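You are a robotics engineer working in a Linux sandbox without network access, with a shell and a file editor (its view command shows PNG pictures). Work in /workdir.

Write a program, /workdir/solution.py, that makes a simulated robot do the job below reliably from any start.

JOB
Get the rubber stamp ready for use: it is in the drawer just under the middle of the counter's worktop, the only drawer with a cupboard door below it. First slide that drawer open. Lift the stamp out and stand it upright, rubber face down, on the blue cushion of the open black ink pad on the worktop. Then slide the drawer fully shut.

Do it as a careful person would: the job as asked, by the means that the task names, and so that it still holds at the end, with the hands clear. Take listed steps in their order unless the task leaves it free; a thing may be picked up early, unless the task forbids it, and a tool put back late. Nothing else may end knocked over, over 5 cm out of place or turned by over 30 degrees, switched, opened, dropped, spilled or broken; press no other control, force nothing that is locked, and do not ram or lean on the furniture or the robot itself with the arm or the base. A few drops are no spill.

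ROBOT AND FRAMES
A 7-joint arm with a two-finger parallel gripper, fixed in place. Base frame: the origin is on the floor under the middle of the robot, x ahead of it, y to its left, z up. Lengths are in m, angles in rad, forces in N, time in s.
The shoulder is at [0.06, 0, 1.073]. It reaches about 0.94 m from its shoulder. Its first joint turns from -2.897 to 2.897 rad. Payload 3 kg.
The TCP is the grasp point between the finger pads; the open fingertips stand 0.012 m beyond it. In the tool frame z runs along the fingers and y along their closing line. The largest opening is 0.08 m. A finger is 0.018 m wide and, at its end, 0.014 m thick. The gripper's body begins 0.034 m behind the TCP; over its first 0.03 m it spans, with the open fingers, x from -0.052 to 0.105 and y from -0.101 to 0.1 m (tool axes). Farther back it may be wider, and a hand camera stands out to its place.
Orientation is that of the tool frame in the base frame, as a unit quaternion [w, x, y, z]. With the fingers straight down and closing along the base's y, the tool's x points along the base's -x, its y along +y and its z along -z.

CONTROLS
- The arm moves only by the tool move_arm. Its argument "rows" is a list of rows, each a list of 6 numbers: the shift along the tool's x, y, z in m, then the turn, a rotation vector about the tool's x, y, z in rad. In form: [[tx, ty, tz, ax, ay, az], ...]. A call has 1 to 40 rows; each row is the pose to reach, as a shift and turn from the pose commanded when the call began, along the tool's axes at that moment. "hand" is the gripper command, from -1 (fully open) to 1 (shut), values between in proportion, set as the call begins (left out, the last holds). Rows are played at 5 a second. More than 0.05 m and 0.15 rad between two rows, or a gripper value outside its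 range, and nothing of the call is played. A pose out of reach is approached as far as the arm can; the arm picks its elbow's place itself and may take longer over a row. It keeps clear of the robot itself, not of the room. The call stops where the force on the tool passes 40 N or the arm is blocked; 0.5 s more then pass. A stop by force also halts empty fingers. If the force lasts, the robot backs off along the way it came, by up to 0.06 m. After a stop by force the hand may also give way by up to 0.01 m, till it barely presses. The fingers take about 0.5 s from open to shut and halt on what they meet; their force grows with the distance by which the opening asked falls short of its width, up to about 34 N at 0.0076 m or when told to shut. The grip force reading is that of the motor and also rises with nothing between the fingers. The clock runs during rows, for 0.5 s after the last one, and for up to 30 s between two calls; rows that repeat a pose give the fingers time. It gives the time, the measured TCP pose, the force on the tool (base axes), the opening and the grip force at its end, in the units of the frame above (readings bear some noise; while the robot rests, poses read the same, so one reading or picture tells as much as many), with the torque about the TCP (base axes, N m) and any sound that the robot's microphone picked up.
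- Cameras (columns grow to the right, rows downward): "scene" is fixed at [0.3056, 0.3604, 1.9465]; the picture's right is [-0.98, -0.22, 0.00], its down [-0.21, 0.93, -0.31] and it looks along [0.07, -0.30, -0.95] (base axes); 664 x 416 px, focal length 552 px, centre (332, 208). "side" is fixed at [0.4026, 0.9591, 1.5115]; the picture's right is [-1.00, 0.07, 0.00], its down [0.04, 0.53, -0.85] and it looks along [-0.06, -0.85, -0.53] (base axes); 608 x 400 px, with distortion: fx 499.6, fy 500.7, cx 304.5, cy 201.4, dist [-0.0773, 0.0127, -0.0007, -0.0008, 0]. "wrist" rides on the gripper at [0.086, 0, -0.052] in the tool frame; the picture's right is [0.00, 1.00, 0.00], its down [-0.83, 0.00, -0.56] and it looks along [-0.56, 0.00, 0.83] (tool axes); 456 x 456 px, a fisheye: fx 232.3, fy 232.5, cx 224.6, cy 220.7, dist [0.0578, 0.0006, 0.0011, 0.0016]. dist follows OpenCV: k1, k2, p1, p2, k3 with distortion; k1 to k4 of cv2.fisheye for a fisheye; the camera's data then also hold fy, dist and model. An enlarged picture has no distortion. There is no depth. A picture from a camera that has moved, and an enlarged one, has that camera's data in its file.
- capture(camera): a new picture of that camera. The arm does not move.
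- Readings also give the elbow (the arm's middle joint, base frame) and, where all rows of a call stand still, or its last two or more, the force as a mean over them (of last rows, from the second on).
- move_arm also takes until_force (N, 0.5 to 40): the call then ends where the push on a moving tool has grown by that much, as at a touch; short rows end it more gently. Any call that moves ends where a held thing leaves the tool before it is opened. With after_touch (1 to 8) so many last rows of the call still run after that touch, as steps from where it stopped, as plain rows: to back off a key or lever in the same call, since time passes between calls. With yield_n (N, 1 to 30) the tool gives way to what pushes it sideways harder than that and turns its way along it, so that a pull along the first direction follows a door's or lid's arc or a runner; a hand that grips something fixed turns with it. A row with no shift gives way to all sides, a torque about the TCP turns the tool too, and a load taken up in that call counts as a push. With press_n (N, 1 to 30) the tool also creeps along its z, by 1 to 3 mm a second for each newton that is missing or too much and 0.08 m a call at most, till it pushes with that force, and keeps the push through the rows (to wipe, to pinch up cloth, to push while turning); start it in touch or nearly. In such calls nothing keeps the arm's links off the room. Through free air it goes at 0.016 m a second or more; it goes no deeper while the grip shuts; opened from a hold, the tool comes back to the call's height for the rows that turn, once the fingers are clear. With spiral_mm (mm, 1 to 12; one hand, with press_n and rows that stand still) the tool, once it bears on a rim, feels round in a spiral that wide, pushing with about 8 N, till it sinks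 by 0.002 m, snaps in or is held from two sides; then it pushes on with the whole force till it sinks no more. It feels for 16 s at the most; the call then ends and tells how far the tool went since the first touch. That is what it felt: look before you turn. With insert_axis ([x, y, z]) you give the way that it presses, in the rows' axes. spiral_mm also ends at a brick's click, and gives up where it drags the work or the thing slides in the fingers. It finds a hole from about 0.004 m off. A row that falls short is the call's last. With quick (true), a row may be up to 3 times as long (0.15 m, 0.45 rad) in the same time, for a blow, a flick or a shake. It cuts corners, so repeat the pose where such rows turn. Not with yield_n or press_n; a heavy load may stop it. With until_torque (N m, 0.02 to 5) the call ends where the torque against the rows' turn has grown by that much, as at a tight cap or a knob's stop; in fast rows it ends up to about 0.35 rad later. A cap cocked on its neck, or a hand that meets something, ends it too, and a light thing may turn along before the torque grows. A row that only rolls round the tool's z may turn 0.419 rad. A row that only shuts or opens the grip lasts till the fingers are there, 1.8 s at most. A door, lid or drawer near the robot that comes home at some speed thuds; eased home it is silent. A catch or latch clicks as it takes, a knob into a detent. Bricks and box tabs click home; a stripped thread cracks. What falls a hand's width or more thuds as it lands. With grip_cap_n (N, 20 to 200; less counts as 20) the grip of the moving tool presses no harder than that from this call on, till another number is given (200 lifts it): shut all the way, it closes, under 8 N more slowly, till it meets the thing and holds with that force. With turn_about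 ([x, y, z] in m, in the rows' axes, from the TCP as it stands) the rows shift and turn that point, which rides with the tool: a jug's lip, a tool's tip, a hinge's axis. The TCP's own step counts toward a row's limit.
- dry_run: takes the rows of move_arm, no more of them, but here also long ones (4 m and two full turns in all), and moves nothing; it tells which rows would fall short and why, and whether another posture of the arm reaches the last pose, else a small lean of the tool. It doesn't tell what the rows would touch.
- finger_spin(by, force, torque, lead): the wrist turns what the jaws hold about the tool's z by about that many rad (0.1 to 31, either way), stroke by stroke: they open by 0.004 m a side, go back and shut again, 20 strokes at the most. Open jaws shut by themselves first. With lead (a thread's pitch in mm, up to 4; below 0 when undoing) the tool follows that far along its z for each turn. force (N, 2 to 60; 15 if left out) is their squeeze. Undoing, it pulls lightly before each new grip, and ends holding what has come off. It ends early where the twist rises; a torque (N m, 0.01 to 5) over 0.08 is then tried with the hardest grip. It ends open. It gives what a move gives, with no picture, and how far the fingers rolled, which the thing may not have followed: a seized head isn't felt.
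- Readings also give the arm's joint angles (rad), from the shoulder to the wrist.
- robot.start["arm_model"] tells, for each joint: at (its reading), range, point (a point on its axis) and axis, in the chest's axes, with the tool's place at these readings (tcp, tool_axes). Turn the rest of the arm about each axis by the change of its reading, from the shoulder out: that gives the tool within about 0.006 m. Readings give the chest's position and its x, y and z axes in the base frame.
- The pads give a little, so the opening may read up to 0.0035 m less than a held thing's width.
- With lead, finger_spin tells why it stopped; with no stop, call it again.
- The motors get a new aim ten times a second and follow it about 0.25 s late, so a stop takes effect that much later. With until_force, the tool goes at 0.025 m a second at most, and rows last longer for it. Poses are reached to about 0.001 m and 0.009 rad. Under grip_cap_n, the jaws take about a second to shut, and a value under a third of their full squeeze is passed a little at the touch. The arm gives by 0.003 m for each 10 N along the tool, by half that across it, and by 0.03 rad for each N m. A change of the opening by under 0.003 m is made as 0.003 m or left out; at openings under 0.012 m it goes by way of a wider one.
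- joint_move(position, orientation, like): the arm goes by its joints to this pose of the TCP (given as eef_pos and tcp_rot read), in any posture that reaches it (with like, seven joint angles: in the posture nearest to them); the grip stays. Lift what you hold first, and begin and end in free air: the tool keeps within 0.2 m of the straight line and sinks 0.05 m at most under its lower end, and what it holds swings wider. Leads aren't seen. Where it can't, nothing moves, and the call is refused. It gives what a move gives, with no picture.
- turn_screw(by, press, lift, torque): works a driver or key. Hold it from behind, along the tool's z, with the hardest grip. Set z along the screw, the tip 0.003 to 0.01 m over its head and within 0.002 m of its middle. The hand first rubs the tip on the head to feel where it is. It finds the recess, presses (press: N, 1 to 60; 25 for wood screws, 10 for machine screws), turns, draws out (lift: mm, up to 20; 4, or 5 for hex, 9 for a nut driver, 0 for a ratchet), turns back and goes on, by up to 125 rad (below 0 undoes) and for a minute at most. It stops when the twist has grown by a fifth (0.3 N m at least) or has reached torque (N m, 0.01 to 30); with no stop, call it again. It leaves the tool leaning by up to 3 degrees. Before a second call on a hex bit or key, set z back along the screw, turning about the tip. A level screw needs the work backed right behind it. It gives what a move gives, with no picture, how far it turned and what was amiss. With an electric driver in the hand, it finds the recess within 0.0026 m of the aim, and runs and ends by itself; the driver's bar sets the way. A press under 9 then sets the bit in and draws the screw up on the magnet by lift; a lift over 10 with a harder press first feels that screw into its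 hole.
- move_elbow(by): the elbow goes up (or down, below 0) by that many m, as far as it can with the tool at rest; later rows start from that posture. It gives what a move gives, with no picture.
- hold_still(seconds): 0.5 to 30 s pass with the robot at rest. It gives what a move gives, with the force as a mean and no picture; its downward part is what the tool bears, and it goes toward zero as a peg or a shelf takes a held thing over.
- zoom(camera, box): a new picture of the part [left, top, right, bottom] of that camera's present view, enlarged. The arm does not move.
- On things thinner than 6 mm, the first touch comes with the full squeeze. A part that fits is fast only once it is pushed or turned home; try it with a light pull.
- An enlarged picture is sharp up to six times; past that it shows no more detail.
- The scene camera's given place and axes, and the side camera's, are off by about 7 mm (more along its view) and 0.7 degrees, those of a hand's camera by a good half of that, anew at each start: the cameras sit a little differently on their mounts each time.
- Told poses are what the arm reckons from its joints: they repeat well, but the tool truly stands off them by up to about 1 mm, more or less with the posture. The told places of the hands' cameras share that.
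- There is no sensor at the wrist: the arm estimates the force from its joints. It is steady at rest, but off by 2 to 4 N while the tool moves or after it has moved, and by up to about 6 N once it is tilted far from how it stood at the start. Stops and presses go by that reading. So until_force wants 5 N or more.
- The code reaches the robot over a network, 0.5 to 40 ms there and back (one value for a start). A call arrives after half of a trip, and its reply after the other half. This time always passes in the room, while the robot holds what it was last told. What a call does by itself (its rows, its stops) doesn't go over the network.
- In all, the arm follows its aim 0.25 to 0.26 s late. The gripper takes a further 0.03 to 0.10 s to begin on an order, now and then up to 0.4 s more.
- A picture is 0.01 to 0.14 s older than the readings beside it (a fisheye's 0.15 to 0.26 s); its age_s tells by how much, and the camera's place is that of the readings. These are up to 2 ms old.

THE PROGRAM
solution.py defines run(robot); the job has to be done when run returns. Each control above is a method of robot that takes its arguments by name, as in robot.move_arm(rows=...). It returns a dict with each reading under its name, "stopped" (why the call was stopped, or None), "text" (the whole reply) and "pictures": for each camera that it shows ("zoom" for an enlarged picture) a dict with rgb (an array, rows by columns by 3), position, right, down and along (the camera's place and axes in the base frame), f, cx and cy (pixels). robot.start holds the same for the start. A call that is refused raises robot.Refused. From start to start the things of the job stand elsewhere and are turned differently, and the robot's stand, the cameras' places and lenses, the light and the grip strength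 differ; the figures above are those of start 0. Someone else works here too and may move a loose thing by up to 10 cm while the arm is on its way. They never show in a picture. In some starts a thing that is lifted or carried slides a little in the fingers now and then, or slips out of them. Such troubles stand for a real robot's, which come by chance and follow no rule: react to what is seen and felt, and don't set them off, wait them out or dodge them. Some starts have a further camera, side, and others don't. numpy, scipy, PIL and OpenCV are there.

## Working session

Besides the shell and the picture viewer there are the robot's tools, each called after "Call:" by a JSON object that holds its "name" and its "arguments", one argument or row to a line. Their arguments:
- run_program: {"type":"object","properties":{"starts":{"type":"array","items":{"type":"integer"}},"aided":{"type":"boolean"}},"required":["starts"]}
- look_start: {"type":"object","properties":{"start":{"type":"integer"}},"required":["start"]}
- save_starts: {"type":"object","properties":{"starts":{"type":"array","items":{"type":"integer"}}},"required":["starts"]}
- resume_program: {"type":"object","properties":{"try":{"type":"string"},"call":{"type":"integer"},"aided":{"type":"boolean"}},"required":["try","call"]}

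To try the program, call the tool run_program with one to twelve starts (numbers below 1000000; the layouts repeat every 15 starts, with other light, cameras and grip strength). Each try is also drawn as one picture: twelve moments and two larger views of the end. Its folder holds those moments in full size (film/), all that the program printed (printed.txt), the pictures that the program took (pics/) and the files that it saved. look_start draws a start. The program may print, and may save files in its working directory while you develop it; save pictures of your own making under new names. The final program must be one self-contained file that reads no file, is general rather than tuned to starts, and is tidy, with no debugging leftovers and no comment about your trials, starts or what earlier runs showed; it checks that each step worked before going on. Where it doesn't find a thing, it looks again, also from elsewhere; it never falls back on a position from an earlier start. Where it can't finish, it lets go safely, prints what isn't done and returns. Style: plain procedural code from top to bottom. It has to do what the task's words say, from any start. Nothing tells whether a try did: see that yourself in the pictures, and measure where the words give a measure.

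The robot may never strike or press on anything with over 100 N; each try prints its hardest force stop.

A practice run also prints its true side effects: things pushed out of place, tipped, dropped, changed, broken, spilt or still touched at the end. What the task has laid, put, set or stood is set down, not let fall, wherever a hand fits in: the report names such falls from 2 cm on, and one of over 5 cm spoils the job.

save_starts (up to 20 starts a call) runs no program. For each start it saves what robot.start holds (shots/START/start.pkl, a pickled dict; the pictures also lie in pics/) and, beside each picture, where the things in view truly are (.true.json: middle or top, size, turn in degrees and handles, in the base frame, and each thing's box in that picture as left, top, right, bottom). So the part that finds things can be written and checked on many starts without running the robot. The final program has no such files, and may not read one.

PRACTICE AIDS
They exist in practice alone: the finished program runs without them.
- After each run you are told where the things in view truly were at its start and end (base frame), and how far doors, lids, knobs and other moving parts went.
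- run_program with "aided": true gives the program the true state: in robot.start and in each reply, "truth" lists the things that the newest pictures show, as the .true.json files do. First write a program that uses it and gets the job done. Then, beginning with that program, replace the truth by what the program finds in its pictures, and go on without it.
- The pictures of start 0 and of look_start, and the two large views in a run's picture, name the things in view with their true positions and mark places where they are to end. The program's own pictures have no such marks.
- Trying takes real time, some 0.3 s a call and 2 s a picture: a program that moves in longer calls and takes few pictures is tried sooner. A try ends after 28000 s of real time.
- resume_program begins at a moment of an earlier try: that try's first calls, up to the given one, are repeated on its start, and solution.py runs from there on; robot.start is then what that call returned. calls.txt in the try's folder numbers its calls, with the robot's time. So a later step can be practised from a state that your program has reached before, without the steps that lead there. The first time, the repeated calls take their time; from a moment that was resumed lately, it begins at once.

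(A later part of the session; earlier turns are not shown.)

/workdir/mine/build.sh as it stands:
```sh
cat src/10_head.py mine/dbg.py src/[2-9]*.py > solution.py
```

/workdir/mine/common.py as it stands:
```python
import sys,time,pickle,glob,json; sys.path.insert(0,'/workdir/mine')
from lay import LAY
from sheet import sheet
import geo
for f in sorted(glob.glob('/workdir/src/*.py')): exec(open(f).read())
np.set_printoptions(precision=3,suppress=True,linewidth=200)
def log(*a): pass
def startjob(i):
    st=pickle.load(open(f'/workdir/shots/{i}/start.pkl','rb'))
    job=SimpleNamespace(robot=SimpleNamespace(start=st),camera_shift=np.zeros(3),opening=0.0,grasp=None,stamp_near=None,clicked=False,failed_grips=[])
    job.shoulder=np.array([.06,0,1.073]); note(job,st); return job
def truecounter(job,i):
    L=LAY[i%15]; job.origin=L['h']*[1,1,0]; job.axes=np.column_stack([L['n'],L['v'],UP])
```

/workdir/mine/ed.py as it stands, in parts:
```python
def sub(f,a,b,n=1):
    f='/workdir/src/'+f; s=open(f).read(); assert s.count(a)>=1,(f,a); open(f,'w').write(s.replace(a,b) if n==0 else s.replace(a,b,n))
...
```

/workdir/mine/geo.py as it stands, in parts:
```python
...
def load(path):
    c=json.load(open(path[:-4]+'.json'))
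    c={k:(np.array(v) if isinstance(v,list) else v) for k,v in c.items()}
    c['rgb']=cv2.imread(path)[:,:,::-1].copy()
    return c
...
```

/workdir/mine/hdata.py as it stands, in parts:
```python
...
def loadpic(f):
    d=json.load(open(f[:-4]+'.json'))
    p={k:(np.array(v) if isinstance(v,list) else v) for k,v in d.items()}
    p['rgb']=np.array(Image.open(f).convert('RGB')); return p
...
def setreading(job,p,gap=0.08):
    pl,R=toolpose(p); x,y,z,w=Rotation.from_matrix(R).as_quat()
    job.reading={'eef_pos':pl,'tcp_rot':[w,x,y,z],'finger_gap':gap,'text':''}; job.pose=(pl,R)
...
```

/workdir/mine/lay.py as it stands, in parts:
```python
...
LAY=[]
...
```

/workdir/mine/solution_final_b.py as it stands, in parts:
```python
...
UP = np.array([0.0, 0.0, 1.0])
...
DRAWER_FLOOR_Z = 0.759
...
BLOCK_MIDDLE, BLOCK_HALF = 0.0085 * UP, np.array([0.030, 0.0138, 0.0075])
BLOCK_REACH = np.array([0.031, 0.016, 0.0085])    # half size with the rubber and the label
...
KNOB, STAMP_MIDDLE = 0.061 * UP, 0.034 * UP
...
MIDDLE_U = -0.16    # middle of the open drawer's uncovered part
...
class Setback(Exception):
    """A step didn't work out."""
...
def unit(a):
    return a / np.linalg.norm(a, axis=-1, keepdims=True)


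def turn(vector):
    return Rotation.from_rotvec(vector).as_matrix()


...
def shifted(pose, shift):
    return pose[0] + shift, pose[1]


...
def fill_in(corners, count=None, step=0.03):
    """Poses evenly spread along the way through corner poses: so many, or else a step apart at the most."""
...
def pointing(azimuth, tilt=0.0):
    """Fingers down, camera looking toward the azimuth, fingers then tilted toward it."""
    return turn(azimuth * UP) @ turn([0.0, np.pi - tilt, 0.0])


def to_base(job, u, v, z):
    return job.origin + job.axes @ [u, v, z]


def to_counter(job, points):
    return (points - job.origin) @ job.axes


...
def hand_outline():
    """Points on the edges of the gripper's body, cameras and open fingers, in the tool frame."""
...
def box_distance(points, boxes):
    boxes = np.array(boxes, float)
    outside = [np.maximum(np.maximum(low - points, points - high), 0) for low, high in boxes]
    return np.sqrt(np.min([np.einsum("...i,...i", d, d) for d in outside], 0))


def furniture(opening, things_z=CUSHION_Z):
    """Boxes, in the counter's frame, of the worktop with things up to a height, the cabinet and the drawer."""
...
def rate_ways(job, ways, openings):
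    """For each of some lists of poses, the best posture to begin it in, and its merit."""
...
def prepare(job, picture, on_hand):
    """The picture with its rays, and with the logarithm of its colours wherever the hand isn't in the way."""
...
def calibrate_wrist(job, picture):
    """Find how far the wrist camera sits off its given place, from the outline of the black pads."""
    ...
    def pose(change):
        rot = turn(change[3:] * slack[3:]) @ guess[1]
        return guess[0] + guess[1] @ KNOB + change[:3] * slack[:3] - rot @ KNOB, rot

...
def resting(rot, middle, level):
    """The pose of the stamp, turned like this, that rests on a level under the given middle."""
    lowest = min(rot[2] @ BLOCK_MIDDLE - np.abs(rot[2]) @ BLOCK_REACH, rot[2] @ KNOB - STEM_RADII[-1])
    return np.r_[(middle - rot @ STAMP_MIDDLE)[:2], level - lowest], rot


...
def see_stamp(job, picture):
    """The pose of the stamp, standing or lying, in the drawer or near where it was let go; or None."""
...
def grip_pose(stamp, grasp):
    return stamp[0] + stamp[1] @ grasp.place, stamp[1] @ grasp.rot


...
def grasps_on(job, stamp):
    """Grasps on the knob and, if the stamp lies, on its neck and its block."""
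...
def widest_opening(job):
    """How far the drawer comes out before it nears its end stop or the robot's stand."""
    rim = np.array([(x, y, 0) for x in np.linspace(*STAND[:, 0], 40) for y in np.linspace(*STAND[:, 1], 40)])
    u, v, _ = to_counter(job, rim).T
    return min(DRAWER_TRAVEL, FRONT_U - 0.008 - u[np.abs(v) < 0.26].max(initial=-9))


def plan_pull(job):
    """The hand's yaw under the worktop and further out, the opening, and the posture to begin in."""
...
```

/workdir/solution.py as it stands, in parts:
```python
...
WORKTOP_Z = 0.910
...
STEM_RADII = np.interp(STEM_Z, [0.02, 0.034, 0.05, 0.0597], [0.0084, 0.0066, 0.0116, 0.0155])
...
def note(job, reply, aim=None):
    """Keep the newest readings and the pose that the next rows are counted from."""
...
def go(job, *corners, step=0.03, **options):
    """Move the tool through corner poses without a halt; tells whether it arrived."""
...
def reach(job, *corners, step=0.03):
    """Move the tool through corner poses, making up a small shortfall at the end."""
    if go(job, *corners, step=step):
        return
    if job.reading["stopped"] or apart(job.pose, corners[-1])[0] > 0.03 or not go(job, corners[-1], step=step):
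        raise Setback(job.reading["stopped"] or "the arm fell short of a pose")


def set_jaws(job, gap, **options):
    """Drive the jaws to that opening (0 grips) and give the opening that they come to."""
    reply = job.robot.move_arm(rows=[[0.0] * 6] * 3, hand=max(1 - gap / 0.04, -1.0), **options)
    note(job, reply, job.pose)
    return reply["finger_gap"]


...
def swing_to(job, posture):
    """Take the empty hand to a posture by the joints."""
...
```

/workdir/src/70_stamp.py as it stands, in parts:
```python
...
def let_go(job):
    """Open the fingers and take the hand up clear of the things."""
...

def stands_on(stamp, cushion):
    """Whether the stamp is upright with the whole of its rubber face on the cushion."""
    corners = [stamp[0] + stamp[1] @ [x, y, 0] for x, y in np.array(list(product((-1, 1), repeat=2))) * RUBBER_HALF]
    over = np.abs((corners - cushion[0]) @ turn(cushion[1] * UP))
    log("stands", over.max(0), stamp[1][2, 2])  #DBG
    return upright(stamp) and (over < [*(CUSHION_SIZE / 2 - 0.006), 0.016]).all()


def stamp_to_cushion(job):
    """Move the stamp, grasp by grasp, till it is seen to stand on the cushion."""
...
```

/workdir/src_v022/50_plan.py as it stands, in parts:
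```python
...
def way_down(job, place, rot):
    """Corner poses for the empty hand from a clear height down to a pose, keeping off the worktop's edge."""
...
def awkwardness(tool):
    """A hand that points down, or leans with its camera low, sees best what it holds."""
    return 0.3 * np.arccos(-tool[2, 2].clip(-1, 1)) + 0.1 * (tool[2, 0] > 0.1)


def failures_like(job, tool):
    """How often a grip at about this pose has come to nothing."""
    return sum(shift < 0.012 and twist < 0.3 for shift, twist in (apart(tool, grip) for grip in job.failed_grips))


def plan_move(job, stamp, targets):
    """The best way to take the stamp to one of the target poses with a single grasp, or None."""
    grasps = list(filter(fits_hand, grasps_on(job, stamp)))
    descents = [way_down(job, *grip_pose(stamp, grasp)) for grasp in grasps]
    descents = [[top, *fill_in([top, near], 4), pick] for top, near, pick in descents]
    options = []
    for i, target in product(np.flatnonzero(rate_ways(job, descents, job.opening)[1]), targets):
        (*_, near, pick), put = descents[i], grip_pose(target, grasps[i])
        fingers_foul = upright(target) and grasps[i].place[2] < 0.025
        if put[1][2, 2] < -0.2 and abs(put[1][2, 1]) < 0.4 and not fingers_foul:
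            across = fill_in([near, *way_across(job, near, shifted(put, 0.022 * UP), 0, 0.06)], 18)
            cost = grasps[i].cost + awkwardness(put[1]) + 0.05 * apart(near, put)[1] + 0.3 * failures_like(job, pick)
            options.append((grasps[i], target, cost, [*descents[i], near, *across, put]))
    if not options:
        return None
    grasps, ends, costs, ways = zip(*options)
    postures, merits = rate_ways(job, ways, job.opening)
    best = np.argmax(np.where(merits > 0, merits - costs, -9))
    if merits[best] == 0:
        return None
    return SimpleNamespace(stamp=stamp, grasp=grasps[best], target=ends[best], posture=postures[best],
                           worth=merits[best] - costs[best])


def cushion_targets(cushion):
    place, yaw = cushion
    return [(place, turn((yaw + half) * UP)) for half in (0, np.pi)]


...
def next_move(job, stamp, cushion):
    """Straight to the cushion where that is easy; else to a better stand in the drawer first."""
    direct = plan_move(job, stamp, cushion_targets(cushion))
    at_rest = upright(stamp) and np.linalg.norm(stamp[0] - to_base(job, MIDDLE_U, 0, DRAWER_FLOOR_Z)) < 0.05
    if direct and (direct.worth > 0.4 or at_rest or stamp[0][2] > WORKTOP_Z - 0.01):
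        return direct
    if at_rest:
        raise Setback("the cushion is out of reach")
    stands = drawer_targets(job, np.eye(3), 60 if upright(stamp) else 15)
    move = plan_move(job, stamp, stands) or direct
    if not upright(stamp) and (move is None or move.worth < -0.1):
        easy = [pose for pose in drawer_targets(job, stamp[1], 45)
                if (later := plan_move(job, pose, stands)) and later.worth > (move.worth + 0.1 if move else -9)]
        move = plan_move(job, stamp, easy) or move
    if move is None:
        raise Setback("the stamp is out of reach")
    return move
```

Call:
{"name": "run_program", "arguments": {
  "starts": [405,406,407,408,409,410,411,412],
  "aided": false
}}

```text
start 405: the program ran to its end; ended at 139 s after 61 calls; force stops 0; side effects: none; picture: runs/030_start405/film.png
truly, at the start (base frame, m): left counter cupboard drawer middle [0.876, 0.298, 0.779], slid to 0.0 (shut 0.0, open 0.475); ink pad top [0.737, -0.052, 0.924], turned -41.0 degrees; kitchen scale tare button middle [0.742, 0.195, 0.929], slid to -0.0 (shut 0.0, open 0.002); ink pad middle [0.761, -0.025, 0.918], turned -41.0 degrees; kitchen scale middle [0.828, 0.25, 0.919], turned -90.0 degrees
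truly, at the end (base frame, m): left counter cupboard drawer middle [0.876, 0.298, 0.779], slid to -0.0 (shut 0.0, open 0.475); rubber stamp middle [0.738, -0.052, 0.963], turned -41.0 degrees; ink pad top [0.737, -0.052, 0.924], turned -41.0 degrees; kitchen scale tare button middle [0.742, 0.195, 0.929], slid to -0.0 (shut 0.0, open 0.002); kitchen scale middle [0.828, 0.25, 0.919], turned -90.0 degrees; scoop middle [0.778, 0.58, 0.931], turned -90.0 degrees; ink pad middle [0.761, -0.025, 0.918], turned -41.0 degrees
truly, parts that move: left counter cupboard drawer slides from 0 (shut) to 475 (open) mm: 0 at the start, 0 to 463.8 on the way, -0 at the end; kitchen scale tare button slides from 0 (shut) to 2 (open) mm: -0 at the start, -0 to -0 on the way, -0 at the end; left counter cupboard door turns from 0 (shut) to 94 (open) degrees: 0 at the start, 0 to 0 on the way, 0 at the end
The stamp stands on the cushion and the drawer is shut.

start 406: the program ran to its end; ended at 164 s after 81 calls; force stops 0; side effects: none; picture: runs/030_start406/film.png
truly, at the start (base frame, m): left counter cupboard drawer middle [0.9, -0.126, 0.779], slid to 0.0 (shut 0.0, open 0.475); ink pad top [0.606, -0.173, 0.924], turned -138.0 degrees; coin middle [0.373, -0.444, 0.911], turned -125.0 degrees; coin middle [0.345, -0.501, 0.911], turned -175.0 degrees; ink pad middle [0.63, -0.2, 0.918], turned -138.0 degrees; coin middle [0.409, -0.522, 0.911], turned 135.0 degrees
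truly, at the end (base frame, m): left counter cupboard drawer middle [0.9, -0.126, 0.779], slid to 0.0003 (shut 0.0, open 0.475); rubber stamp middle [0.607, -0.175, 0.963], turned 43.0 degrees; ink pad top [0.606, -0.173, 0.924], turned -138.0 degrees; kitchen scale tare button middle [0.733, -0.104, 0.929], slid to -0.0 (shut 0.0, open 0.002); kitchen scale middle [0.833, -0.126, 0.919], turned -135.0 degrees; ink pad middle [0.63, -0.2, 0.918], turned -138.0 degrees; scoop middle [1.031, 0.143, 0.931], turned -135.0 degrees
truly, parts that move: left counter cupboard drawer slides from 0 (shut) to 475 (open) mm: 0 at the start, 0 to 462.1 on the way, 0.3 at the end; kitchen scale tare button slides from 0 (shut) to 2 (open) mm: -0 at the start, -0 to -0 on the way, -0 at the end; left counter cupboard door turns from 0 (shut) to 94 (open) degrees: 0 at the start, 0 to 0 on the way, 0 at the end
Trying again: stopped in row 3: the held thing left the tool; the commanded pose is now the measured one
The stamp stands on the cushion and the drawer is shut.

start 407: the program ran to its end; ended at 132 s after 60 calls; force stops 0; side effects: none; picture: runs/030_start407/film.png
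truly, at the start (base frame, m): left counter cupboard drawer middle [0.726, 0.547, 0.779], slid to 0.0 (shut 0.0, open 0.475); ink pad top [0.736, 0.194, 0.924], turned -141.0 degrees
truly, at the end (base frame, m): left counter cupboard drawer middle [0.726, 0.547, 0.779], slid to 0.0001 (shut 0.0, open 0.475); rubber stamp middle [0.734, 0.196, 0.963], turned -142.0 degrees; ink pad top [0.736, 0.194, 0.924], turned -141.0 degrees; kitchen scale tare button middle [0.592, 0.445, 0.929], slid to -0.0 (shut 0.0, open 0.002); kitchen scale middle [0.678, 0.5, 0.919], turned -90.0 degrees; scoop middle [0.628, 0.83, 0.931], turned -90.0 degrees
truly, parts that move: left counter cupboard drawer slides from 0 (shut) to 475 (open) mm: 0 at the start, 0 to 461.9 on the way, 0.1 at the end; kitchen scale tare button slides from 0 (shut) to 2 (open) mm: -0 at the start, -0 to -0 on the way, -0 at the end; left counter cupboard door turns from 0 (shut) to 94 (open) degrees: 0 at the start, 0 to 0 on the way, 0 at the end; cash box key turns from 0 (shut) to 90 (open) degrees: 0 at the start, 0 to 0 on the way, 0 at the end; cash box lid turns from 0 (shut) to 105 (open) degrees: -0 at the start, -0 to -0 on the way, -0 at the end
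The stamp stands on the cushion and the drawer is shut.

start 408: the program ran to its end; ended at 170 s after 83 calls; force stops 0; side effects: none; picture: runs/030_start408/film.png
truly, at the start (base frame, m): left counter cupboard drawer middle [0.826, 0.447, 0.779], slid to 0.0 (shut 0.0, open 0.475); ink pad top [0.754, 0.004, 0.924], turned -179.0 degrees
truly, at the end (base frame, m): left counter cupboard drawer middle [0.826, 0.447, 0.779], slid to 0.0 (shut 0.0, open 0.475); rubber stamp middle [0.754, 0.006, 0.963], turned 180.0 degrees; ink pad top [0.754, 0.004, 0.924], turned -179.0 degrees; kitchen scale tare button middle [0.692, 0.345, 0.929], slid to -0.0 (shut 0.0, open 0.002); kitchen scale middle [0.778, 0.4, 0.919], turned -90.0 degrees; scoop middle [0.728, 0.73, 0.931], turned -90.0 degrees
truly, parts that move: left counter cupboard drawer slides from 0 (shut) to 475 (open) mm: 0 at the start, 0 to 447.6 on the way, 0 at the end; kitchen scale tare button slides from 0 (shut) to 2 (open) mm: -0 at the start, -0 to -0 on the way, -0 at the end; left counter cupboard door turns from 0 (shut) to 94 (open) degrees: 0 at the start, 0 to 0 on the way, 0 at the end; cash box key turns from 0 (shut) to 90 (open) degrees: 0 at the start, 0 to 0 on the way, 0 at the end; cash box lid turns from 0 (shut) to 105 (open) degrees: -0 at the start, -0 to -0 on the way, -0 at the end
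The stamp stands on the cushion and the drawer is shut.

start 409: the program ran to its end; ended at 128 s after 52 calls; force stops 0; side effects: stamp tipped; picture: runs/030_start409/film.png
truly, at the start (base frame, m): left counter cupboard drawer middle [0.498, -0.725, 0.779], slid to 0.0 (shut 0.0, open 0.475); ink pad top [0.009, -0.626, 0.924], turned -76.0 degrees; kitchen scale tare button middle [0.395, -0.592, 0.929], slid to -0.0 (shut 0.0, open 0.002); kitchen scale middle [0.45, -0.678, 0.919], turned -180.0 degrees; ink pad middle [0.044, -0.617, 0.918], turned -76.0 degrees
truly, at the end (base frame, m): left counter cupboard drawer middle [0.498, -0.262, 0.779], slid to 0.4636 (shut 0.0, open 0.475); rubber stamp middle [0.648, -0.464, 0.775], turned 69.0 degrees; ink pad top [0.009, -0.626, 0.924], turned -76.0 degrees; kitchen scale tare button middle [0.395, -0.592, 0.929], slid to -0.0 (shut 0.0, open 0.002); kitchen scale middle [0.45, -0.678, 0.919], turned -180.0 degrees; scoop middle [0.78, -0.628, 0.931], turned -180.0 degrees
truly, parts that move: left counter cupboard drawer slides from 0 (shut) to 475 (open) mm: 0 at the start, 0 to 463.6 on the way, 463.6 at the end; kitchen scale tare button slides from 0 (shut) to 2 (open) mm: -0 at the start, -0 to -0 on the way, -0 at the end; left counter cupboard door turns from 0 (shut) to 94 (open) degrees: 0 at the start, 0 to 0 on the way, 0 at the end
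Trying again: stopped in row 15: the held thing left the tool; the commanded pose is now the measured one
Stopped: the stamp is out of reach. Not done: stand the stamp on the cushion, shut the drawer.

start 410: the program ran to its end; ended at 130 s after 62 calls; force stops 0; side effects: none; picture: runs/030_start410/film.png
truly, at the start (base frame, m): left counter cupboard drawer middle [0.676, 0.597, 0.779], slid to 0.0 (shut 0.0, open 0.475); ink pad top [0.619, 0.238, 0.924], turned -22.0 degrees; kitchen scale tare button middle [0.542, 0.495, 0.929], slid to -0.0 (shut 0.0, open 0.002); ink pad middle [0.632, 0.272, 0.918], turned -22.0 degrees; coin middle [0.528, 0.0, 0.911], turned -80.0 degrees
truly, at the end (base frame, m): left counter cupboard drawer middle [0.676, 0.597, 0.779], slid to 0.0 (shut 0.0, open 0.475); rubber stamp middle [0.618, 0.237, 0.963], turned -22.0 degrees; ink pad top [0.619, 0.238, 0.924], turned -22.0 degrees; kitchen scale tare button middle [0.542, 0.495, 0.929], slid to -0.0 (shut 0.0, open 0.002); kitchen scale middle [0.628, 0.55, 0.919], turned -90.0 degrees; scoop middle [0.578, 0.88, 0.931], turned -90.0 degrees
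truly, parts that move: left counter cupboard drawer slides from 0 (shut) to 475 (open) mm: 0 at the start, 0 to 447.9 on the way, 0 at the end; kitchen scale tare button slides from 0 (shut) to 2 (open) mm: -0 at the start, -0 to -0 on the way, -0 at the end; left counter cupboard door turns from 0 (shut) to 94 (open) degrees: 0 at the start, 0 to 0 on the way, 0 at the end; cash box key turns from 0 (shut) to 90 (open) degrees: 0 at the start, 0 to 0 on the way, 0 at the end; cash box lid turns from 0 (shut) to 105 (open) degrees: -0 at the start, -0 to -0 on the way, -0 at the end
The stamp stands on the cushion and the drawer is shut.

start 411: the program ran to its end; ended at 151 s after 66 calls; force stops 0; side effects: none; picture: runs/030_start411/film.png
truly, at the start (base frame, m): left counter cupboard drawer middle [0.876, 0.298, 0.779], slid to 0.0 (shut 0.0, open 0.475); ink pad top [0.688, -0.177, 0.924], turned -52.0 degrees; ink pad middle [0.717, -0.155, 0.918], turned -52.0 degrees
truly, at the end (base frame, m): left counter cupboard drawer middle [0.876, 0.298, 0.779], slid to 0.0 (shut 0.0, open 0.475); rubber stamp middle [0.689, -0.177, 0.963], turned -51.0 degrees; ink pad top [0.689, -0.177, 0.924], turned -52.0 degrees; kitchen scale tare button middle [0.742, 0.195, 0.929], slid to -0.0 (shut 0.0, open 0.002); kitchen scale middle [0.828, 0.25, 0.919], turned -90.0 degrees; scoop middle [0.778, 0.58, 0.931], turned -90.0 degrees
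truly, parts that move: left counter cupboard drawer slides from 0 (shut) to 475 (open) mm: 0 at the start, 0 to 464.2 on the way, 0 at the end; kitchen scale tare button slides from 0 (shut) to 2 (open) mm: -0 at the start, -0 to -0 on the way, -0 at the end; left counter cupboard door turns from 0 (shut) to 94 (open) degrees: 0 at the start, 0 to 0 on the way, 0 at the end; cash box key turns from 0 (shut) to 90 (open) degrees: 0 at the start, 0 to 0 on the way, 0 at the end; cash box lid turns from 0 (shut) to 105 (open) degrees: -0 at the start, -0 to -0 on the way, -0 at the end
The stamp stands on the cushion and the drawer is shut.

start 412: the program ran to its end; ended at 145 s after 66 calls; force stops 0; side effects: none; picture: runs/030_start412/film.png
truly, at the start (base frame, m): left counter cupboard drawer middle [0.776, 0.547, 0.779], slid to 0.0 (shut 0.0, open 0.475); ink pad top [0.944, 0.091, 0.924], turned -8.0 degrees; coin middle [0.628, -0.05, 0.911], turned -80.0 degrees; coin middle [0.648, -0.11, 0.911], turned -130.0 degrees; coin middle [0.708, -0.08, 0.911], turned 180.0 degrees; kitchen scale tare button middle [0.642, 0.445, 0.929], slid to -0.0 (shut 0.0, open 0.002)
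truly, at the end (base frame, m): left counter cupboard drawer middle [0.776, 0.547, 0.779], slid to 0.0 (shut 0.0, open 0.475); rubber stamp middle [0.947, 0.093, 0.963], turned 170.0 degrees; ink pad top [0.944, 0.091, 0.924], turned -8.0 degrees; kitchen scale tare button middle [0.642, 0.445, 0.929], slid to -0.0 (shut 0.0, open 0.002); kitchen scale middle [0.728, 0.5, 0.919], turned -90.0 degrees; scoop middle [0.678, 0.83, 0.931], turned -90.0 degrees
truly, parts that move: left counter cupboard drawer slides from 0 (shut) to 475 (open) mm: 0 at the start, 0 to 462.8 on the way, 0 at the end; kitchen scale tare button slides from 0 (shut) to 2 (open) mm: -0 at the start, -0 to -0 on the way, -0 at the end; left counter cupboard door turns from 0 (shut) to 94 (open) degrees: 0 at the start, 0 to 0 on the way, 0 at the end; cash box key turns from 0 (shut) to 90 (open) degrees: 0 at the start, 0 to 0 on the way, 0 at the end; cash box lid turns from 0 (shut) to 105 (open) degrees: -0 at the start, -0 to -0 on the way, -0 at the end
The stamp stands on the cushion and the drawer is shut.
```

View /workdir/runs/030_start409/film.png

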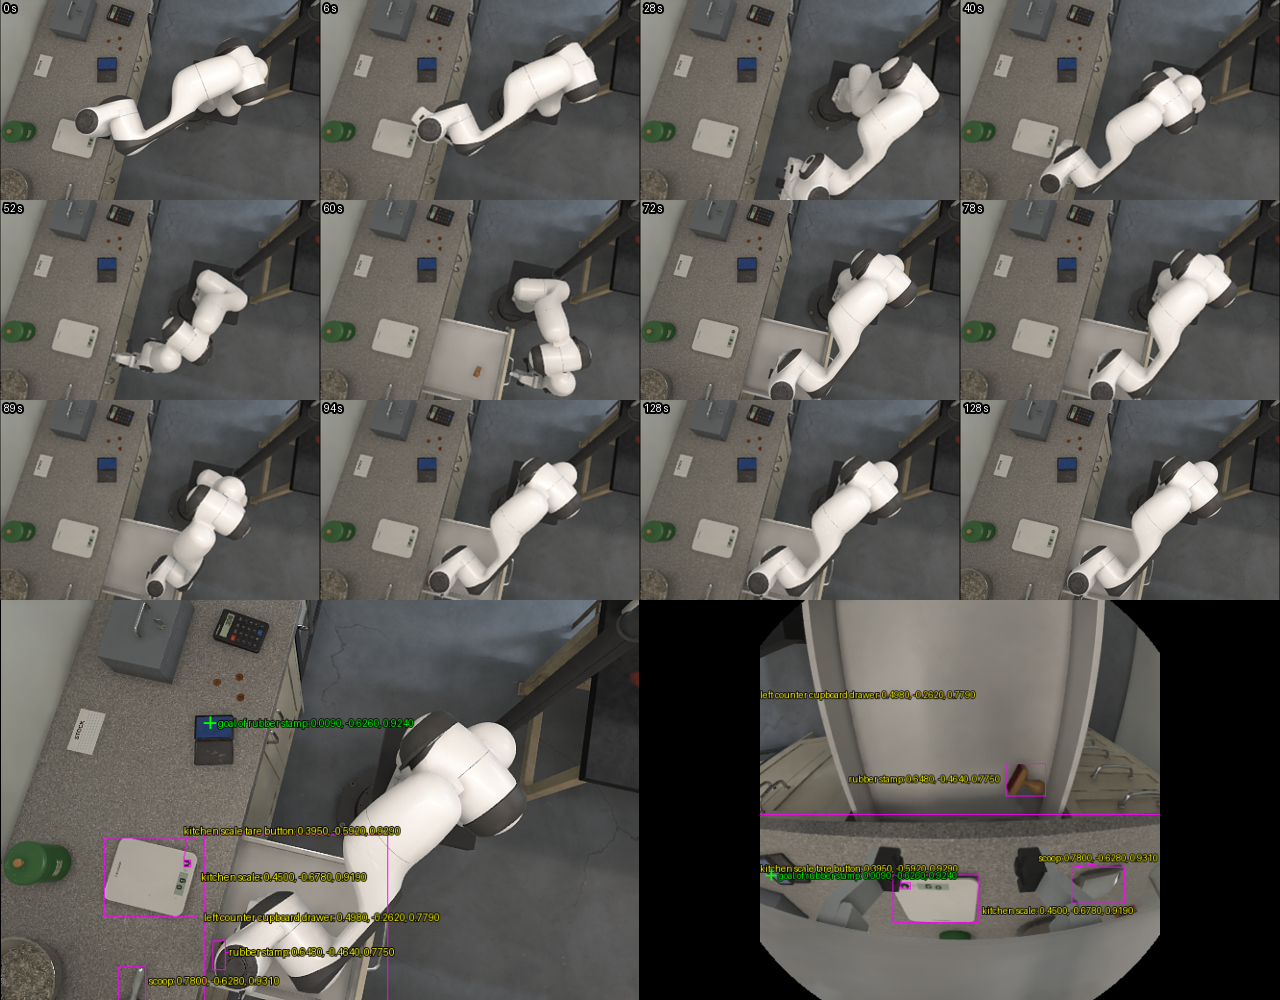

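```bash
cd /workdir && tail -n 24 runs/030_start409/calls.txt | tr '\n' ';'; ls runs/030_start409/pics | grep png | tr '\n' ' '; echo; cat mine/t_cover.py; cat mine/t_drops.py | head -30
```

```text
29 68.1 s joint_move;30 69.2 s joint_move;31 70.3 s joint_move;32 70.3 s capture;33 71.7 s capture;34 72.2 s capture;35 77.7 s move_arm;36 78.6 s joint_move;37 79.4 s joint_move;38 79.4 s capture;39 82.9 s move_arm;40 82.9 s capture;41 83.8 s move_arm;42 86.1 s move_arm;43 87.4 s move_arm;44 88.5 s move_arm;45 91.8 s move_arm;46 93.3 s move_arm;47 94.5 s move_arm;48 95.2 s move_arm;49 95.2 s capture;50 96.0 s capture;51 96.6 s capture;52 127.9 s move_arm;000_scene.png 000_side.png 000_wrist.png 006_wrist.png 012_wrist.png 018_wrist.png 034_wrist.png 040_wrist.png 041_wrist.png 042_scene.png 047_wrist.png 050_wrist.png 061_wrist.png 062_wrist.png 063_scene.png 
exec(open('mine/common.py').read())
from multiprocessing import Pool
def one(a):
    lay,u,v,yaw,level=a
    job=startjob(lay); truecounter(job,lay); job.opening=widest_opening(job)
    u=max(u,0.11-job.opening)
    L=LAY[lay]; cushion=(L['pad'],np.radians(L['yaw']))
    rot=job.axes@turn(yaw*UP)@(turn([np.pi/2,0,0]) if int(yaw*100)%3 else turn([0,np.radians(109),0]))
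    stamp=resting(rot,to_base(job,u,v,0),level); t=time.time()
    try:
        m=next_move(job,stamp,cushion); r='%s w%.0f c%.1f %.2f'%('cushion' if m.target[0][2]>WORKTOP_Z else 'stand' if upright(m.target) else 'lie',1000*m.grasp.width,m.grasp.cost,m.worth)
    except Setback as e: r='FAIL'
    return ('side' if int(yaw*100)%3 else 'END ')+' %d u%.2f v%.2f yaw%.0f: %s %.0fs'%(lay,u,v,np.degrees(yaw),r,time.time()-t)
if __name__=='__main__':
    rng=np.random.default_rng(int(sys.argv[2])); A=[]
    for k in range(int(sys.argv[3])):
        if sys.argv[1]=='drawer': A.append((rng.integers(15),rng.uniform(-.34,0.02),rng.uniform(-.17,.17),rng.uniform(0,6.28),DRAWER_FLOOR_Z))
        else: A.append((rng.integers(15),rng.uniform(.04,.28),rng.uniform(-.5,-.1),rng.uniform(0,6.28),WORKTOP_Z))
    A.sort(key=lambda a:a[1])
    with Pool(2) as p:
        for i,r in enumerate(p.imap(one,A)): print('%-52s'%r,end='\n' if i%2 else '| ',flush=True)
exec(open('mine/common.py').read())
import re
for run in sorted(glob.glob('runs/0[12]*_start*')):
    try: L=open(run+'/log.txt').read().split('\n')
    except OSError: continue
    i=int(run.split('start')[1]); job=startjob(i%15); truecounter(job,i); at=None
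    for l in L:
        if 'left the tool' in l and 't=' in l: at=to_counter(job,np.array(eval(re.search(r't=\S+ (\[.*?\])',l).group(1))))
        elif l.startswith('TRUE round') and at is not None:
            c,tilt=re.search(r'TRUE round (\[.*?\]) \[\[.*?\]\] \S+ (\S+)',l).groups(); c=to_counter(job,np.array(eval(c)))
            print(run[5:],'hand',at.round(2),'->',c.round(2),tilt); at=None
```

```bash
cd /workdir && python3 mine/t_drops.py | awk '{$1=substr($1,1,3) "_" substr($1,10)}1' | sed 's/hand //; s/  */ /g' | paste - - | cut -c1-170; cat src/50_plan.py | grep -n "DBG"; sed -n '/^def stamp_to_cushion/,$p' src/70_stamp.py
```

```text
016_6 [-0.14 -0.12 0.94] -> [-0.06 -0.14 0.78] 89	017_29 [-0.16 0. 1. ] -> [-0.23 -0.01 0.78] 89
017_31 [-0. -0.03 1.01] -> [-0.05 -0.04 0.78] 89	017_31 [-0.09 -0.02 0.82] -> [-0.07 -0.03 0.78] 89
017_31 [-0.16 -0.02 0.89] -> [-0.2 0.07 0.78] 89	017_31 [-0.2 0.05 0.81] -> [-0.19 0.04 0.78] 89
017_6 [ 0.16 -0.33 1.01] -> [ 0.19 -0.28 0.93] 89	017_6 [ 0.18 -0.26 1.01] -> [ 0.11 -0.26 0.93] 89
018_41 [ 0.17 -0.22 1.01] -> [ 0.19 -0.18 0.93] 89	019_51 [-0.14 -0.12 0.86] -> [-0.14 -0.12 0.8 ] 0
019_51 [-0.12 -0. 1.01] -> [-0.32 -0.11 0.78] 89	019_51 [-0.16 0. 0.85] -> [-0.2 0.01 0.78] 89
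019_54 [-0.16 -0.01 0.88] -> [-0.15 -0.01 0.8 ] 0	019_56 [-0.12 -0.01 0.94] -> [-0.2 -0.07 0.78] 89
019_56 [-0.16 0. 0.87] -> [-0.24 -0.08 0.78] 89	020_60 [-0.16 -0.01 0.9 ] -> [-0.18 0.08 0.78] 108
020_60 [-0.16 -0.01 0.86] -> [-0.1 -0.11 0.78] 108	020_60 [-0.13 -0.07 0.82] -> [-0.13 -0.07 0.78] 108
021_56 [-0.04 -0.04 0.84] -> [-0.05 -0.04 0.8 ] 0	021_60 [-0.31 0.05 0.86] -> [-0.29 0.03 0.8 ] 0
021_60 [-0.13 -0.01 1.01] -> [-0.14 0.13 0.78] 89	021_60 [-0.17 0.1 0.82] -> [-0.15 0.12 0.78] 89
028_203 [-0.2 -0.03 0.98] -> [-0.23 0. 0.78] 108	028_203 [-0.25 -0.01 0.82] -> [-0.24 -0. 0.78] 108
028_203 [-0.21 -0.02 0.8 ] -> [-0.19 -0.02 0.78] 108	028_203 [-0.16 0. 0.86] -> [-0.17 0.13 0.78] 89
028_203 [-0.17 -0.04 0.82] -> [-0.16 -0.02 0.78] 89	028_203 [-0.17 -0.04 0.82] -> [-0.17 -0.03 0.78] 89
028_203 [-0.17 -0.03 0.82] -> [-0.16 -0.01 0.78] 89	028_203 [-0.16 0. 0.84] -> [-0.16 0.02 0.8 ] 0
028_236 [-0.14 -0. 0.94] -> [-0.1 -0.07 0.78] 89	028_236 [-0.13 -0.02 0.94] -> [-0.12 -0.13 0.78] 89
028_236 [-0. -0.03 1.01] -> [-0.2 -0.01 0.78] 89	028_263 [-0.21 -0.03 0.9 ] -> [-0.21 0.01 0.8 ] 0
029_244 [-0.16 0. 0.95] -> [-0.24 0.02 0.78] 89	029_244 [-0.16 0. 1. ] -> [-0.24 0.12 0.78] 89
029_244 [-0.16 0. 0.86] -> [-0.17 0.02 0.78] 89	
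def stamp_to_cushion(job):
    """Move the stamp, grasp by grasp, till it is seen to stand on the cushion."""
    for _ in range(40):
        stamp = find_stamp(job)
        job.stamp_near = stamp[0]
        cushion = find_cushion(job)
        truth_log(job, "round", stamp, cushion)  #DBG
        if stands_on(stamp, cushion):
            return
        move = next_move(job, stamp, cushion)
        log("MOVE", to_counter(job, move.target[0]), move.target[1][2, 2], move.worth, move.grasp.width, move.posture)  #DBG
        try:
            stamp = hover_over_stamp(job, move)
            if stands_on(stamp, cushion):
                return
            pick_up(job, stamp, move)
            if move.target[0][2] > WORKTOP_Z:
                target = hover_over_cushion(job, move.target)
            else:
                target = carry(job, [move.target])
                check_grasp(job, look(job))
            set_down(job, target)
        except (Setback, job.robot.Refused) as setback:
            print(f"Trying again: {setback}")
            job.failed_grips.append(grip_pose(move.stamp, move.grasp))
            free_hand(job)
    raise Setback("the stamp keeps going astray")
```

```bash
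cd /workdir && cat > mine/c409.py <<'E'
exec(open('/workdir/mine/hdata.py').read().split("if __name__")[0])
d='/workdir/runs/030_start409'
job=startjob(4); truecounter(job,4); job.opening=0.4636
p0=loadpic(d+'/pics/000_wrist.png'); setreading(job,p0); calibrate_wrist(job,p0)
p=loadpic(d+'/pics/061_wrist.png'); setreading(job,p,0.05); print('hand',to_counter(job,job.pose[0]))
st=see_stamp(job,prepare(job,p,True)); print(to_counter(job,st[0]),job.axes.T@st[1],'knob',to_counter(job,st[0]+st[1]@KNOB))
pickle.dump(st,open('mine/st409.pkl','wb'))
print('shoulder',to_counter(job,job.shoulder))
G=list(filter(fits_hand,grasps_on(job,st))); print(len(G))
for g in G:
    pl,rot=grip_pose(st,g); hand=pl+hand_outline()@rot.T
    c=box_distance(to_counter(job,hand),furniture(job.opening)).min()
    if c>0: print('%.3f w%.3f cost %.1f'%(c,g.width,g.cost),to_counter(job,pl),job.axes.T@rot[:,2],job.axes.T@rot[:,0],rate_ways(job,[[(pl,rot)]],job.opening)[1])
E
python3 mine/c409.py
```

```text
hand [-0.149  0.005  1.071]
[-0.03   0.114  0.775] [[-0.937  0.     0.349]
 [ 0.349 -0.     0.937]
 [ 0.     1.     0.   ]] knob [-0.009  0.171  0.775]
shoulder [-0.478 -0.438  1.073]
87
0.006 w0.062 cost 0.5 [-0.028  0.12   0.782] [ 0.275  0.738 -0.616] [0.215 0.577 0.788] [0.132]
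```

```bash
cd /workdir && cp -r src src_v030 && cat >> src/50_plan.py <<'E'


def plan_drag(job, stamp):
    """The best way for the shut fingers to bear on the stamp's block and draw it toward the drawer's middle."""
    place, rot = stamp
    spots = place + (BLOCK_MIDDLE + np.outer([-0.022, 0, 0.022], [1, 0, 0])) @ rot.T
    spots = spots[spots[:, 2] > spots[:, 2].max() - 0.005]
    spots[:, 2] = place[2] + rot[2] @ BLOCK_MIDDLE + np.abs(rot[2]) @ BLOCK_REACH
    shift = 0.1 * unit((to_base(job, MIDDLE_U, 0, 0) - place) * [1, 1, 0])
    touches, ways = [], []
    for spot, yaw, tilt, roll in product(spots, np.radians(range(0, 360, 15)), (0, 0.35, 0.7, -0.35, -0.7), (0, 0.3, -0.3)):
        tool = job.axes @ turn(yaw * UP) @ turn([roll, 0, 0]) @ pointing(0, tilt)
        top, near, touch = way_down(job, spot - 0.012 * tool[:, 2], tool)
        touches.append(touch)
        ways.append([top, *fill_in([top, near], 4), touch, *fill_in([touch, shifted(touch, shift)], 3)])
    postures, merits = rate_ways(job, ways, job.opening)
    costs = [awkwardness(touch[1]) + 0.3 * failures_like(job, touch) for touch in touches]
    best = np.argmax(np.where(merits > 0, merits - costs, -9))
    log("DRAG", merits[best], to_counter(job, touches[best][0]), job.axes.T @ touches[best][1][:, 2], (merits > 0).sum())  #DBG
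    if merits[best] == 0:
        raise Setback("the stamp is out of reach")
    return postures[best], touches[best], shift
E
cat > mine/t_cover2.py <<'E'
exec(open('mine/common.py').read())
from multiprocessing import Pool
last=[]
def log(*a): last.append(a)
def one(a):
    lay,u,v,yaw,end=a
    job=startjob(lay); truecounter(job,lay); job.opening=plan_pull(job)[1] if lay==11 else widest_opening(job)
    u=max(u,0.11-job.opening)
    L=LAY[lay]; cushion=(L['pad'],np.radians(L['yaw']))
    rot=job.axes@turn(yaw*UP)@(turn([0,np.radians(109),0]) if end else turn([np.pi/2,0,0]))
    stamp=resting(rot,to_base(job,u,v,0),DRAWER_FLOOR_Z)
    pts=to_counter(job,stamp[0]+np.array([[.031,0,0],[-.031,0,0],[0,0,.061]])@rot.T); over=(np.abs(pts[:,1])+[0.003,0.003,0.016]).max()-0.204
    if over>0: v-=np.sign(v)*over; stamp=resting(rot,to_base(job,u,v,0),DRAWER_FLOOR_Z)
    try: m=next_move(job,stamp,cushion); r='%.2f'%m.worth if m else 'none'
    except Setback as e: r='none'
    t=time.time(); d=''
    if r=='none' or float(r)<-0.3:
        try: plan_drag(job,stamp); d='drag %.2f n%d'%(last[-1][1],last[-1][-1])
        except Setback: d='NO DRAG'
        d+=' %.0fs'%(time.time()-t)
    return ('END ' if end else 'side')+' %d u%.2f v%.2f y%.0f: %s %s'%(lay,u,v,np.degrees(yaw),r,d)
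if __name__=='__main__':
    rng=np.random.default_rng(int(sys.argv[1])); A=[]
    while len(A)<int(sys.argv[2]):
        u,v=rng.uniform(-.36,0.04),rng.uniform(-.18,.18)
        if (abs(v)>0.12)+(u>-0.07 or u<-0.31)*1+(u>-0.02)>=2: A.append((rng.integers(15),u,v,rng.uniform(0,6.28),rng.random()<0.2))
    A.sort(key=lambda a:a[1])
    with Pool(2) as p:
        for i,r in enumerate(p.imap(one,A)): print('%-56s'%r,end='\n' if i%2 else '| ',flush=True)
E
time OMP_NUM_THREADS=1 timeout 570 python3 mine/t_cover2.py 0 40
```

```text
side 2 u-0.34 v-0.16 y328: none drag 0.38 n47 4s        | side 1 u-0.33 v0.12 y117: none drag 0.86 n56 3s         
side 4 u-0.31 v0.16 y296: 0.05                          | side 4 u-0.07 v-0.15 y187: -0.61 drag 0.35 n6 3s        
side 4 u-0.07 v-0.15 y142: none drag 0.84 n49 4s        | side 12 u-0.06 v-0.15 y143: none drag 0.61 n34 3s       
END  4 u-0.05 v0.15 y26: none drag 1.00 n30 1s          | END  10 u-0.03 v0.17 y126: none drag 0.45 n5 1s         
side 1 u-0.03 v-0.16 y28: none drag 0.27 n8 3s          | side 5 u-0.02 v-0.13 y253: -0.44 NO DRAG 3s             
END  4 u-0.01 v0.02 y323: -0.65 drag 0.74 n14 1s        | END  1 u-0.01 v0.05 y179: -0.30                         
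side 10 u-0.01 v-0.16 y54: none drag 0.00 n2 3s         | side 9 u-0.01 v0.00 y358: -0.03                         
side 8 u0.00 v-0.06 y86: -0.42 drag 0.37 n23 3s         | side 3 u0.00 v-0.16 y296: none NO DRAG 3s               
side 10 u0.00 v0.02 y70: -0.63 drag 0.37 n25 3s         | side 6 u0.01 v-0.01 y311: none NO DRAG 3s               
side 6 u0.01 v-0.08 y159: -0.40 drag 0.28 n3 3s         | END  5 u0.01 v-0.13 y251: none NO DRAG 1s               
side 7 u0.01 v-0.02 y180: -0.30                         | side 13 u0.01 v0.16 y311: none NO DRAG 3s               
END  8 u0.01 v-0.16 y303: none NO DRAG 1s               | side 9 u0.01 v-0.05 y206: none NO DRAG 3s               
side 12 u0.01 v0.11 y1: none NO DRAG 2s                 | side 6 u0.02 v-0.15 y2: none NO DRAG 3s                 
side 5 u0.02 v-0.05 y38: none drag 0.37 n4 3s           | END  7 u0.02 v-0.11 y184: none NO DRAG 1s               
END  5 u0.02 v-0.13 y311: none NO DRAG 1s               | side 5 u0.02 v-0.12 y307: none NO DRAG 3s               
side 14 u0.02 v-0.01 y273: -0.31 NO DRAG 3s             | side 0 u0.02 v-0.13 y350: none NO DRAG 3s               
side 12 u0.02 v0.08 y353: none NO DRAG 2s               | 
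real	9m30.014s
user	0m0.476s
sys	0m0.126s
```

```bash
cd /workdir && python3 - <<'E'
exec(open('/workdir/mine/ed.py').read())
s=open('src/50_plan.py').read()
if 'def plan_drag' in s: open('src/50_plan.py','w').write(s[:s.index('\n\ndef plan_drag')].rstrip('\n')+'\n')
sub('50_plan.py',"def cushion_targets(cushion):",'''def top_spots(stamp):
    """The highest places on the stamp's block and knob."""
    place, rot = stamp
    block = place + (BLOCK_MIDDLE + np.outer([-0.022, 0, 0.022], [1, 0, 0])) @ rot.T
    block[:, 2] += np.abs(rot[2]) @ (BLOCK_REACH - [0.022, 0, 0])
    spots = np.vstack([block, place + rot @ KNOB + STEM_RADII[-1] * UP])
    return spots[spots[:, 2] > spots[:, 2].max() - 0.005]


def plan_drag(job, stamp):
    """The best way for the shut fingers to bear on the stamp and draw it toward the drawer's middle, or None."""
    to_middle = (to_base(job, MIDDLE_U, 0, 0) - stamp[0]) * [1, 1, 0]
    if stamp[0][2] > WORKTOP_Z - 0.01 or np.linalg.norm(to_middle) < 0.08:
        return None
    shift, touches, ways = 0.1 * unit(to_middle), [], []
    leans = product(np.radians(range(0, 360, 15)), (0, 0.3, -0.3), (0, 0.35, -0.35, 0.7, -0.7))
    for (yaw, roll, tilt), spot in product(leans, top_spots(stamp)):
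        rot = job.axes @ turn(yaw * UP) @ turn([roll, 0, 0]) @ pointing(0, tilt)
        lowest_edge = np.tanh(-10 * rot[2]) * [0.009, 0.012, 0.012]
        touch = spot - rot @ lowest_edge, rot
        top, near, over = way_down(job, *shifted(touch, 0.005 * UP))
        touches.append(touch)
        ways.append([top, *fill_in([top, near], 4), over, touch, *fill_in([touch, shifted(touch, shift)], 3)])
    postures, merits = rate_ways(job, ways, job.opening)
    costs = [awkwardness(touch[1]) + 0.3 * failures_like(job, touch) for touch in touches]
    best = np.argmax(np.where(merits > 0, merits - costs, -9))
    log("DRAG", merits[best], to_counter(job, touches[best][0]), job.axes.T @ touches[best][1][:, 2], (merits > 0).sum())  #DBG
    if merits[best] == 0:
        return None
    return SimpleNamespace(grasp=None, touch=touches[best], shift=shift, posture=postures[best])


def cushion_targets(cushion):''')
sub('50_plan.py',"""    return SimpleNamespace(stamp=stamp, grasp=grasps[best], target=ends[best], posture=postures[best],
                           worth=merits[best] - costs[best])""","""    return SimpleNamespace(stamp=stamp, grasp=grasps[best], touch=grip_pose(stamp, grasps[best]), target=ends[best],
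                           posture=postures[best], worth=merits[best] - costs[best])""")
sub('50_plan.py',"""    if move is None:
        raise Setback("the stamp is out of reach")
    return move""","""    if move is None or move.worth < -0.6:
        move = plan_drag(job, stamp) or move
    if move is None:
        raise Setback("the stamp is out of reach")
    return move""")
sub('50_plan.py','"""Straight to the cushion where that is easy; else to a better stand in the drawer first."""','"""Straight to the cushion where that is easy; else to a better stand in the drawer; else a drag to the open."""')
sub('70_stamp.py',"def stands_on(stamp, cushion):",'''def drag_stamp(job, move):
    """Draw the stamp out of a corner where no grasp fits, with the shut fingers bearing lightly on it."""
    top, near, over = way_down(job, *shifted(move.touch, 0.005 * UP))
    set_jaws(job, 0)
    swing_to(job, move.posture)
    reach(job, top, near)
    if go(job, over, step=0.005, until_force=8):
        go(job, shifted(move.touch, -0.008 * UP), step=0.001, until_force=6)
    go(job, shifted(job.pose, move.shift - 0.001 * UP), step=0.008)
    job.failed_grips.append(move.touch)
    let_go(job)


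def stands_on(stamp, cushion):''')
sub('70_stamp.py',"""        log("MOVE", to_counter(job, move.target[0]), move.target[1][2, 2], move.worth, move.grasp.width, move.posture)  #DBG
        try:
""","""        move.grasp and log("MOVE", to_counter(job, move.target[0]), move.target[1][2, 2], move.worth, move.grasp.width, move.posture)  #DBG
        try:
            if move.grasp is None:
                drag_stamp(job, move)
                continue
""")
sub('70_stamp.py',"job.failed_grips.append(grip_pose(move.stamp, move.grasp))","job.failed_grips.append(move.touch)")
import pickle,numpy as np
st=pickle.load(open('shots/4/start.pkl','rb'))
open('mine/inject4.py','w').write(f'''


ARM = {st["arm_model"]!r}
def run(robot):
    start = dict(robot.start)
    class R:
        def __getattr__(self, n): return getattr(robot, n)
    r = R(); r.start = start
    start.setdefault("arm_model", ARM); start["pictures"] = dict(scene=0, wrist=0, side=0)
    job = SimpleNamespace(robot=r, camera_shift=np.zeros(3), opening=0.4636, clicked=False, grasp=None, stamp_near=None, failed_grips=[])
    job.shoulder = np.array([0.06, 0, 1.073]); note(job, start)
    job.axes = turn(-np.pi / 2 * UP); job.origin = np.array([0.498, -0.4255, 0])
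    set_jaws(job, 0.08); calibrate_wrist(job, robot.capture(camera="wrist")["pictures"]["wrist"])
    global plan_move
    pm, n = plan_move, [0]
    def no_grasp(job, stamp, targets):
        return None if to_counter(job, stamp[0])[0] > -0.05 and to_counter(job, stamp[0])[1] > 0.1 else pm(job, stamp, targets)
    plan_move = no_grasp
    stamp_to_cushion(job)
''')
E
python3 -c "
import sys; sys.path.insert(0,'mine')
from lay import LAY; print(LAY[4])"; sh mine/build.sh && cat mine/inject4.py >> solution.py && python3 -m py_compile solution.py && echo built
```

```text
{'h': array([ 0.498, -0.478,  0.796]), 'n': array([-0., -1., -0.]), 'v': array([1., 0., 0.]), 'pad': array([ 0.009, -0.626,  0.924]), 'yaw': -76.0}
built
```

```bash
cd /workdir && sed -i 's/\[0.498, -0.4255, 0\]/[0.498, -0.478, 0]/' mine/inject4.py && sh mine/build.sh && cat mine/inject4.py >> solution.py && python3 -m py_compile solution.py && echo built
```

```text
built
```

Call:
{"name": "resume_program", "arguments": {
  "try": "030_start409",
  "call": 48,
  "aided": true
}}

```text
start 409: the program ran to its end; ended at 874 s after 256 calls; force stops 0; side effects: none; picture: runs/031_start409/film.png
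truly, at the start (base frame, m): left counter cupboard drawer middle [0.498, -0.725, 0.779], slid to 0.0 (shut 0.0, open 0.475); ink pad top [0.009, -0.626, 0.924], turned -76.0 degrees; kitchen scale tare button middle [0.395, -0.592, 0.929], slid to -0.0 (shut 0.0, open 0.002); kitchen scale middle [0.45, -0.678, 0.919], turned -180.0 degrees; ink pad middle [0.044, -0.617, 0.918], turned -76.0 degrees
truly, at the end (base frame, m): left counter cupboard drawer middle [0.498, -0.262, 0.779], slid to 0.4636 (shut 0.0, open 0.475); rubber stamp middle [0.009, -0.623, 0.963], turned -76.0 degrees; ink pad top [0.009, -0.626, 0.924], turned -76.0 degrees; ink pad middle [0.044, -0.618, 0.918], turned -76.0 degrees; coin middle [-0.1, -0.578, 0.911], turned -170.0 degrees; coin middle [-0.13, -0.658, 0.911], turned 90.0 degrees; coin middle [-0.16, -0.598, 0.911], turned 140.0 degrees; cash box key middle [-0.22, -0.817, 0.982], turned to 0.0 degrees (shut 0.0, open 90.0); calculator middle [-0.3, -0.628, 0.92], turned 174.0 degrees; cash box lid middle [-0.22, -0.878, 0.997], turned to -0.0 degrees (shut 0.0, open 105.0); cash box middle [-0.22, -0.878, 0.941], turned 90.0 degrees; stock card middle [0.1, -0.987, 0.911], turned -180.0 degrees; kitchen scale tare button middle [0.395, -0.592, 0.929], slid to -0.0 (shut 0.0, open 0.002)
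truly, parts that move: left counter cupboard drawer slides from 0 (shut) to 475 (open) mm: 0 at the start, 0 to 463.6 on the way, 463.6 at the end; kitchen scale tare button slides from 0 (shut) to 2 (open) mm: -0 at the start, -0 to -0 on the way, -0 at the end; left counter cupboard door turns from 0 (shut) to 94 (open) degrees: 0 at the start, 0 to 0 on the way, 0 at the end; cash box key turns from 0 (shut) to 90 (open) degrees: 0 at the start, 0 to 0 on the way, 0 at the end; cash box lid turns from 0 (shut) to 105 (open) degrees: -0 at the start, -0 to -0 on the way, -0 at the end
Trying again: stopped in row 12: the held thing left the tool; the commanded pose is now the measured one
Trying again: stopped in row 5: the held thing left the tool; the commanded pose is now the measured one
```

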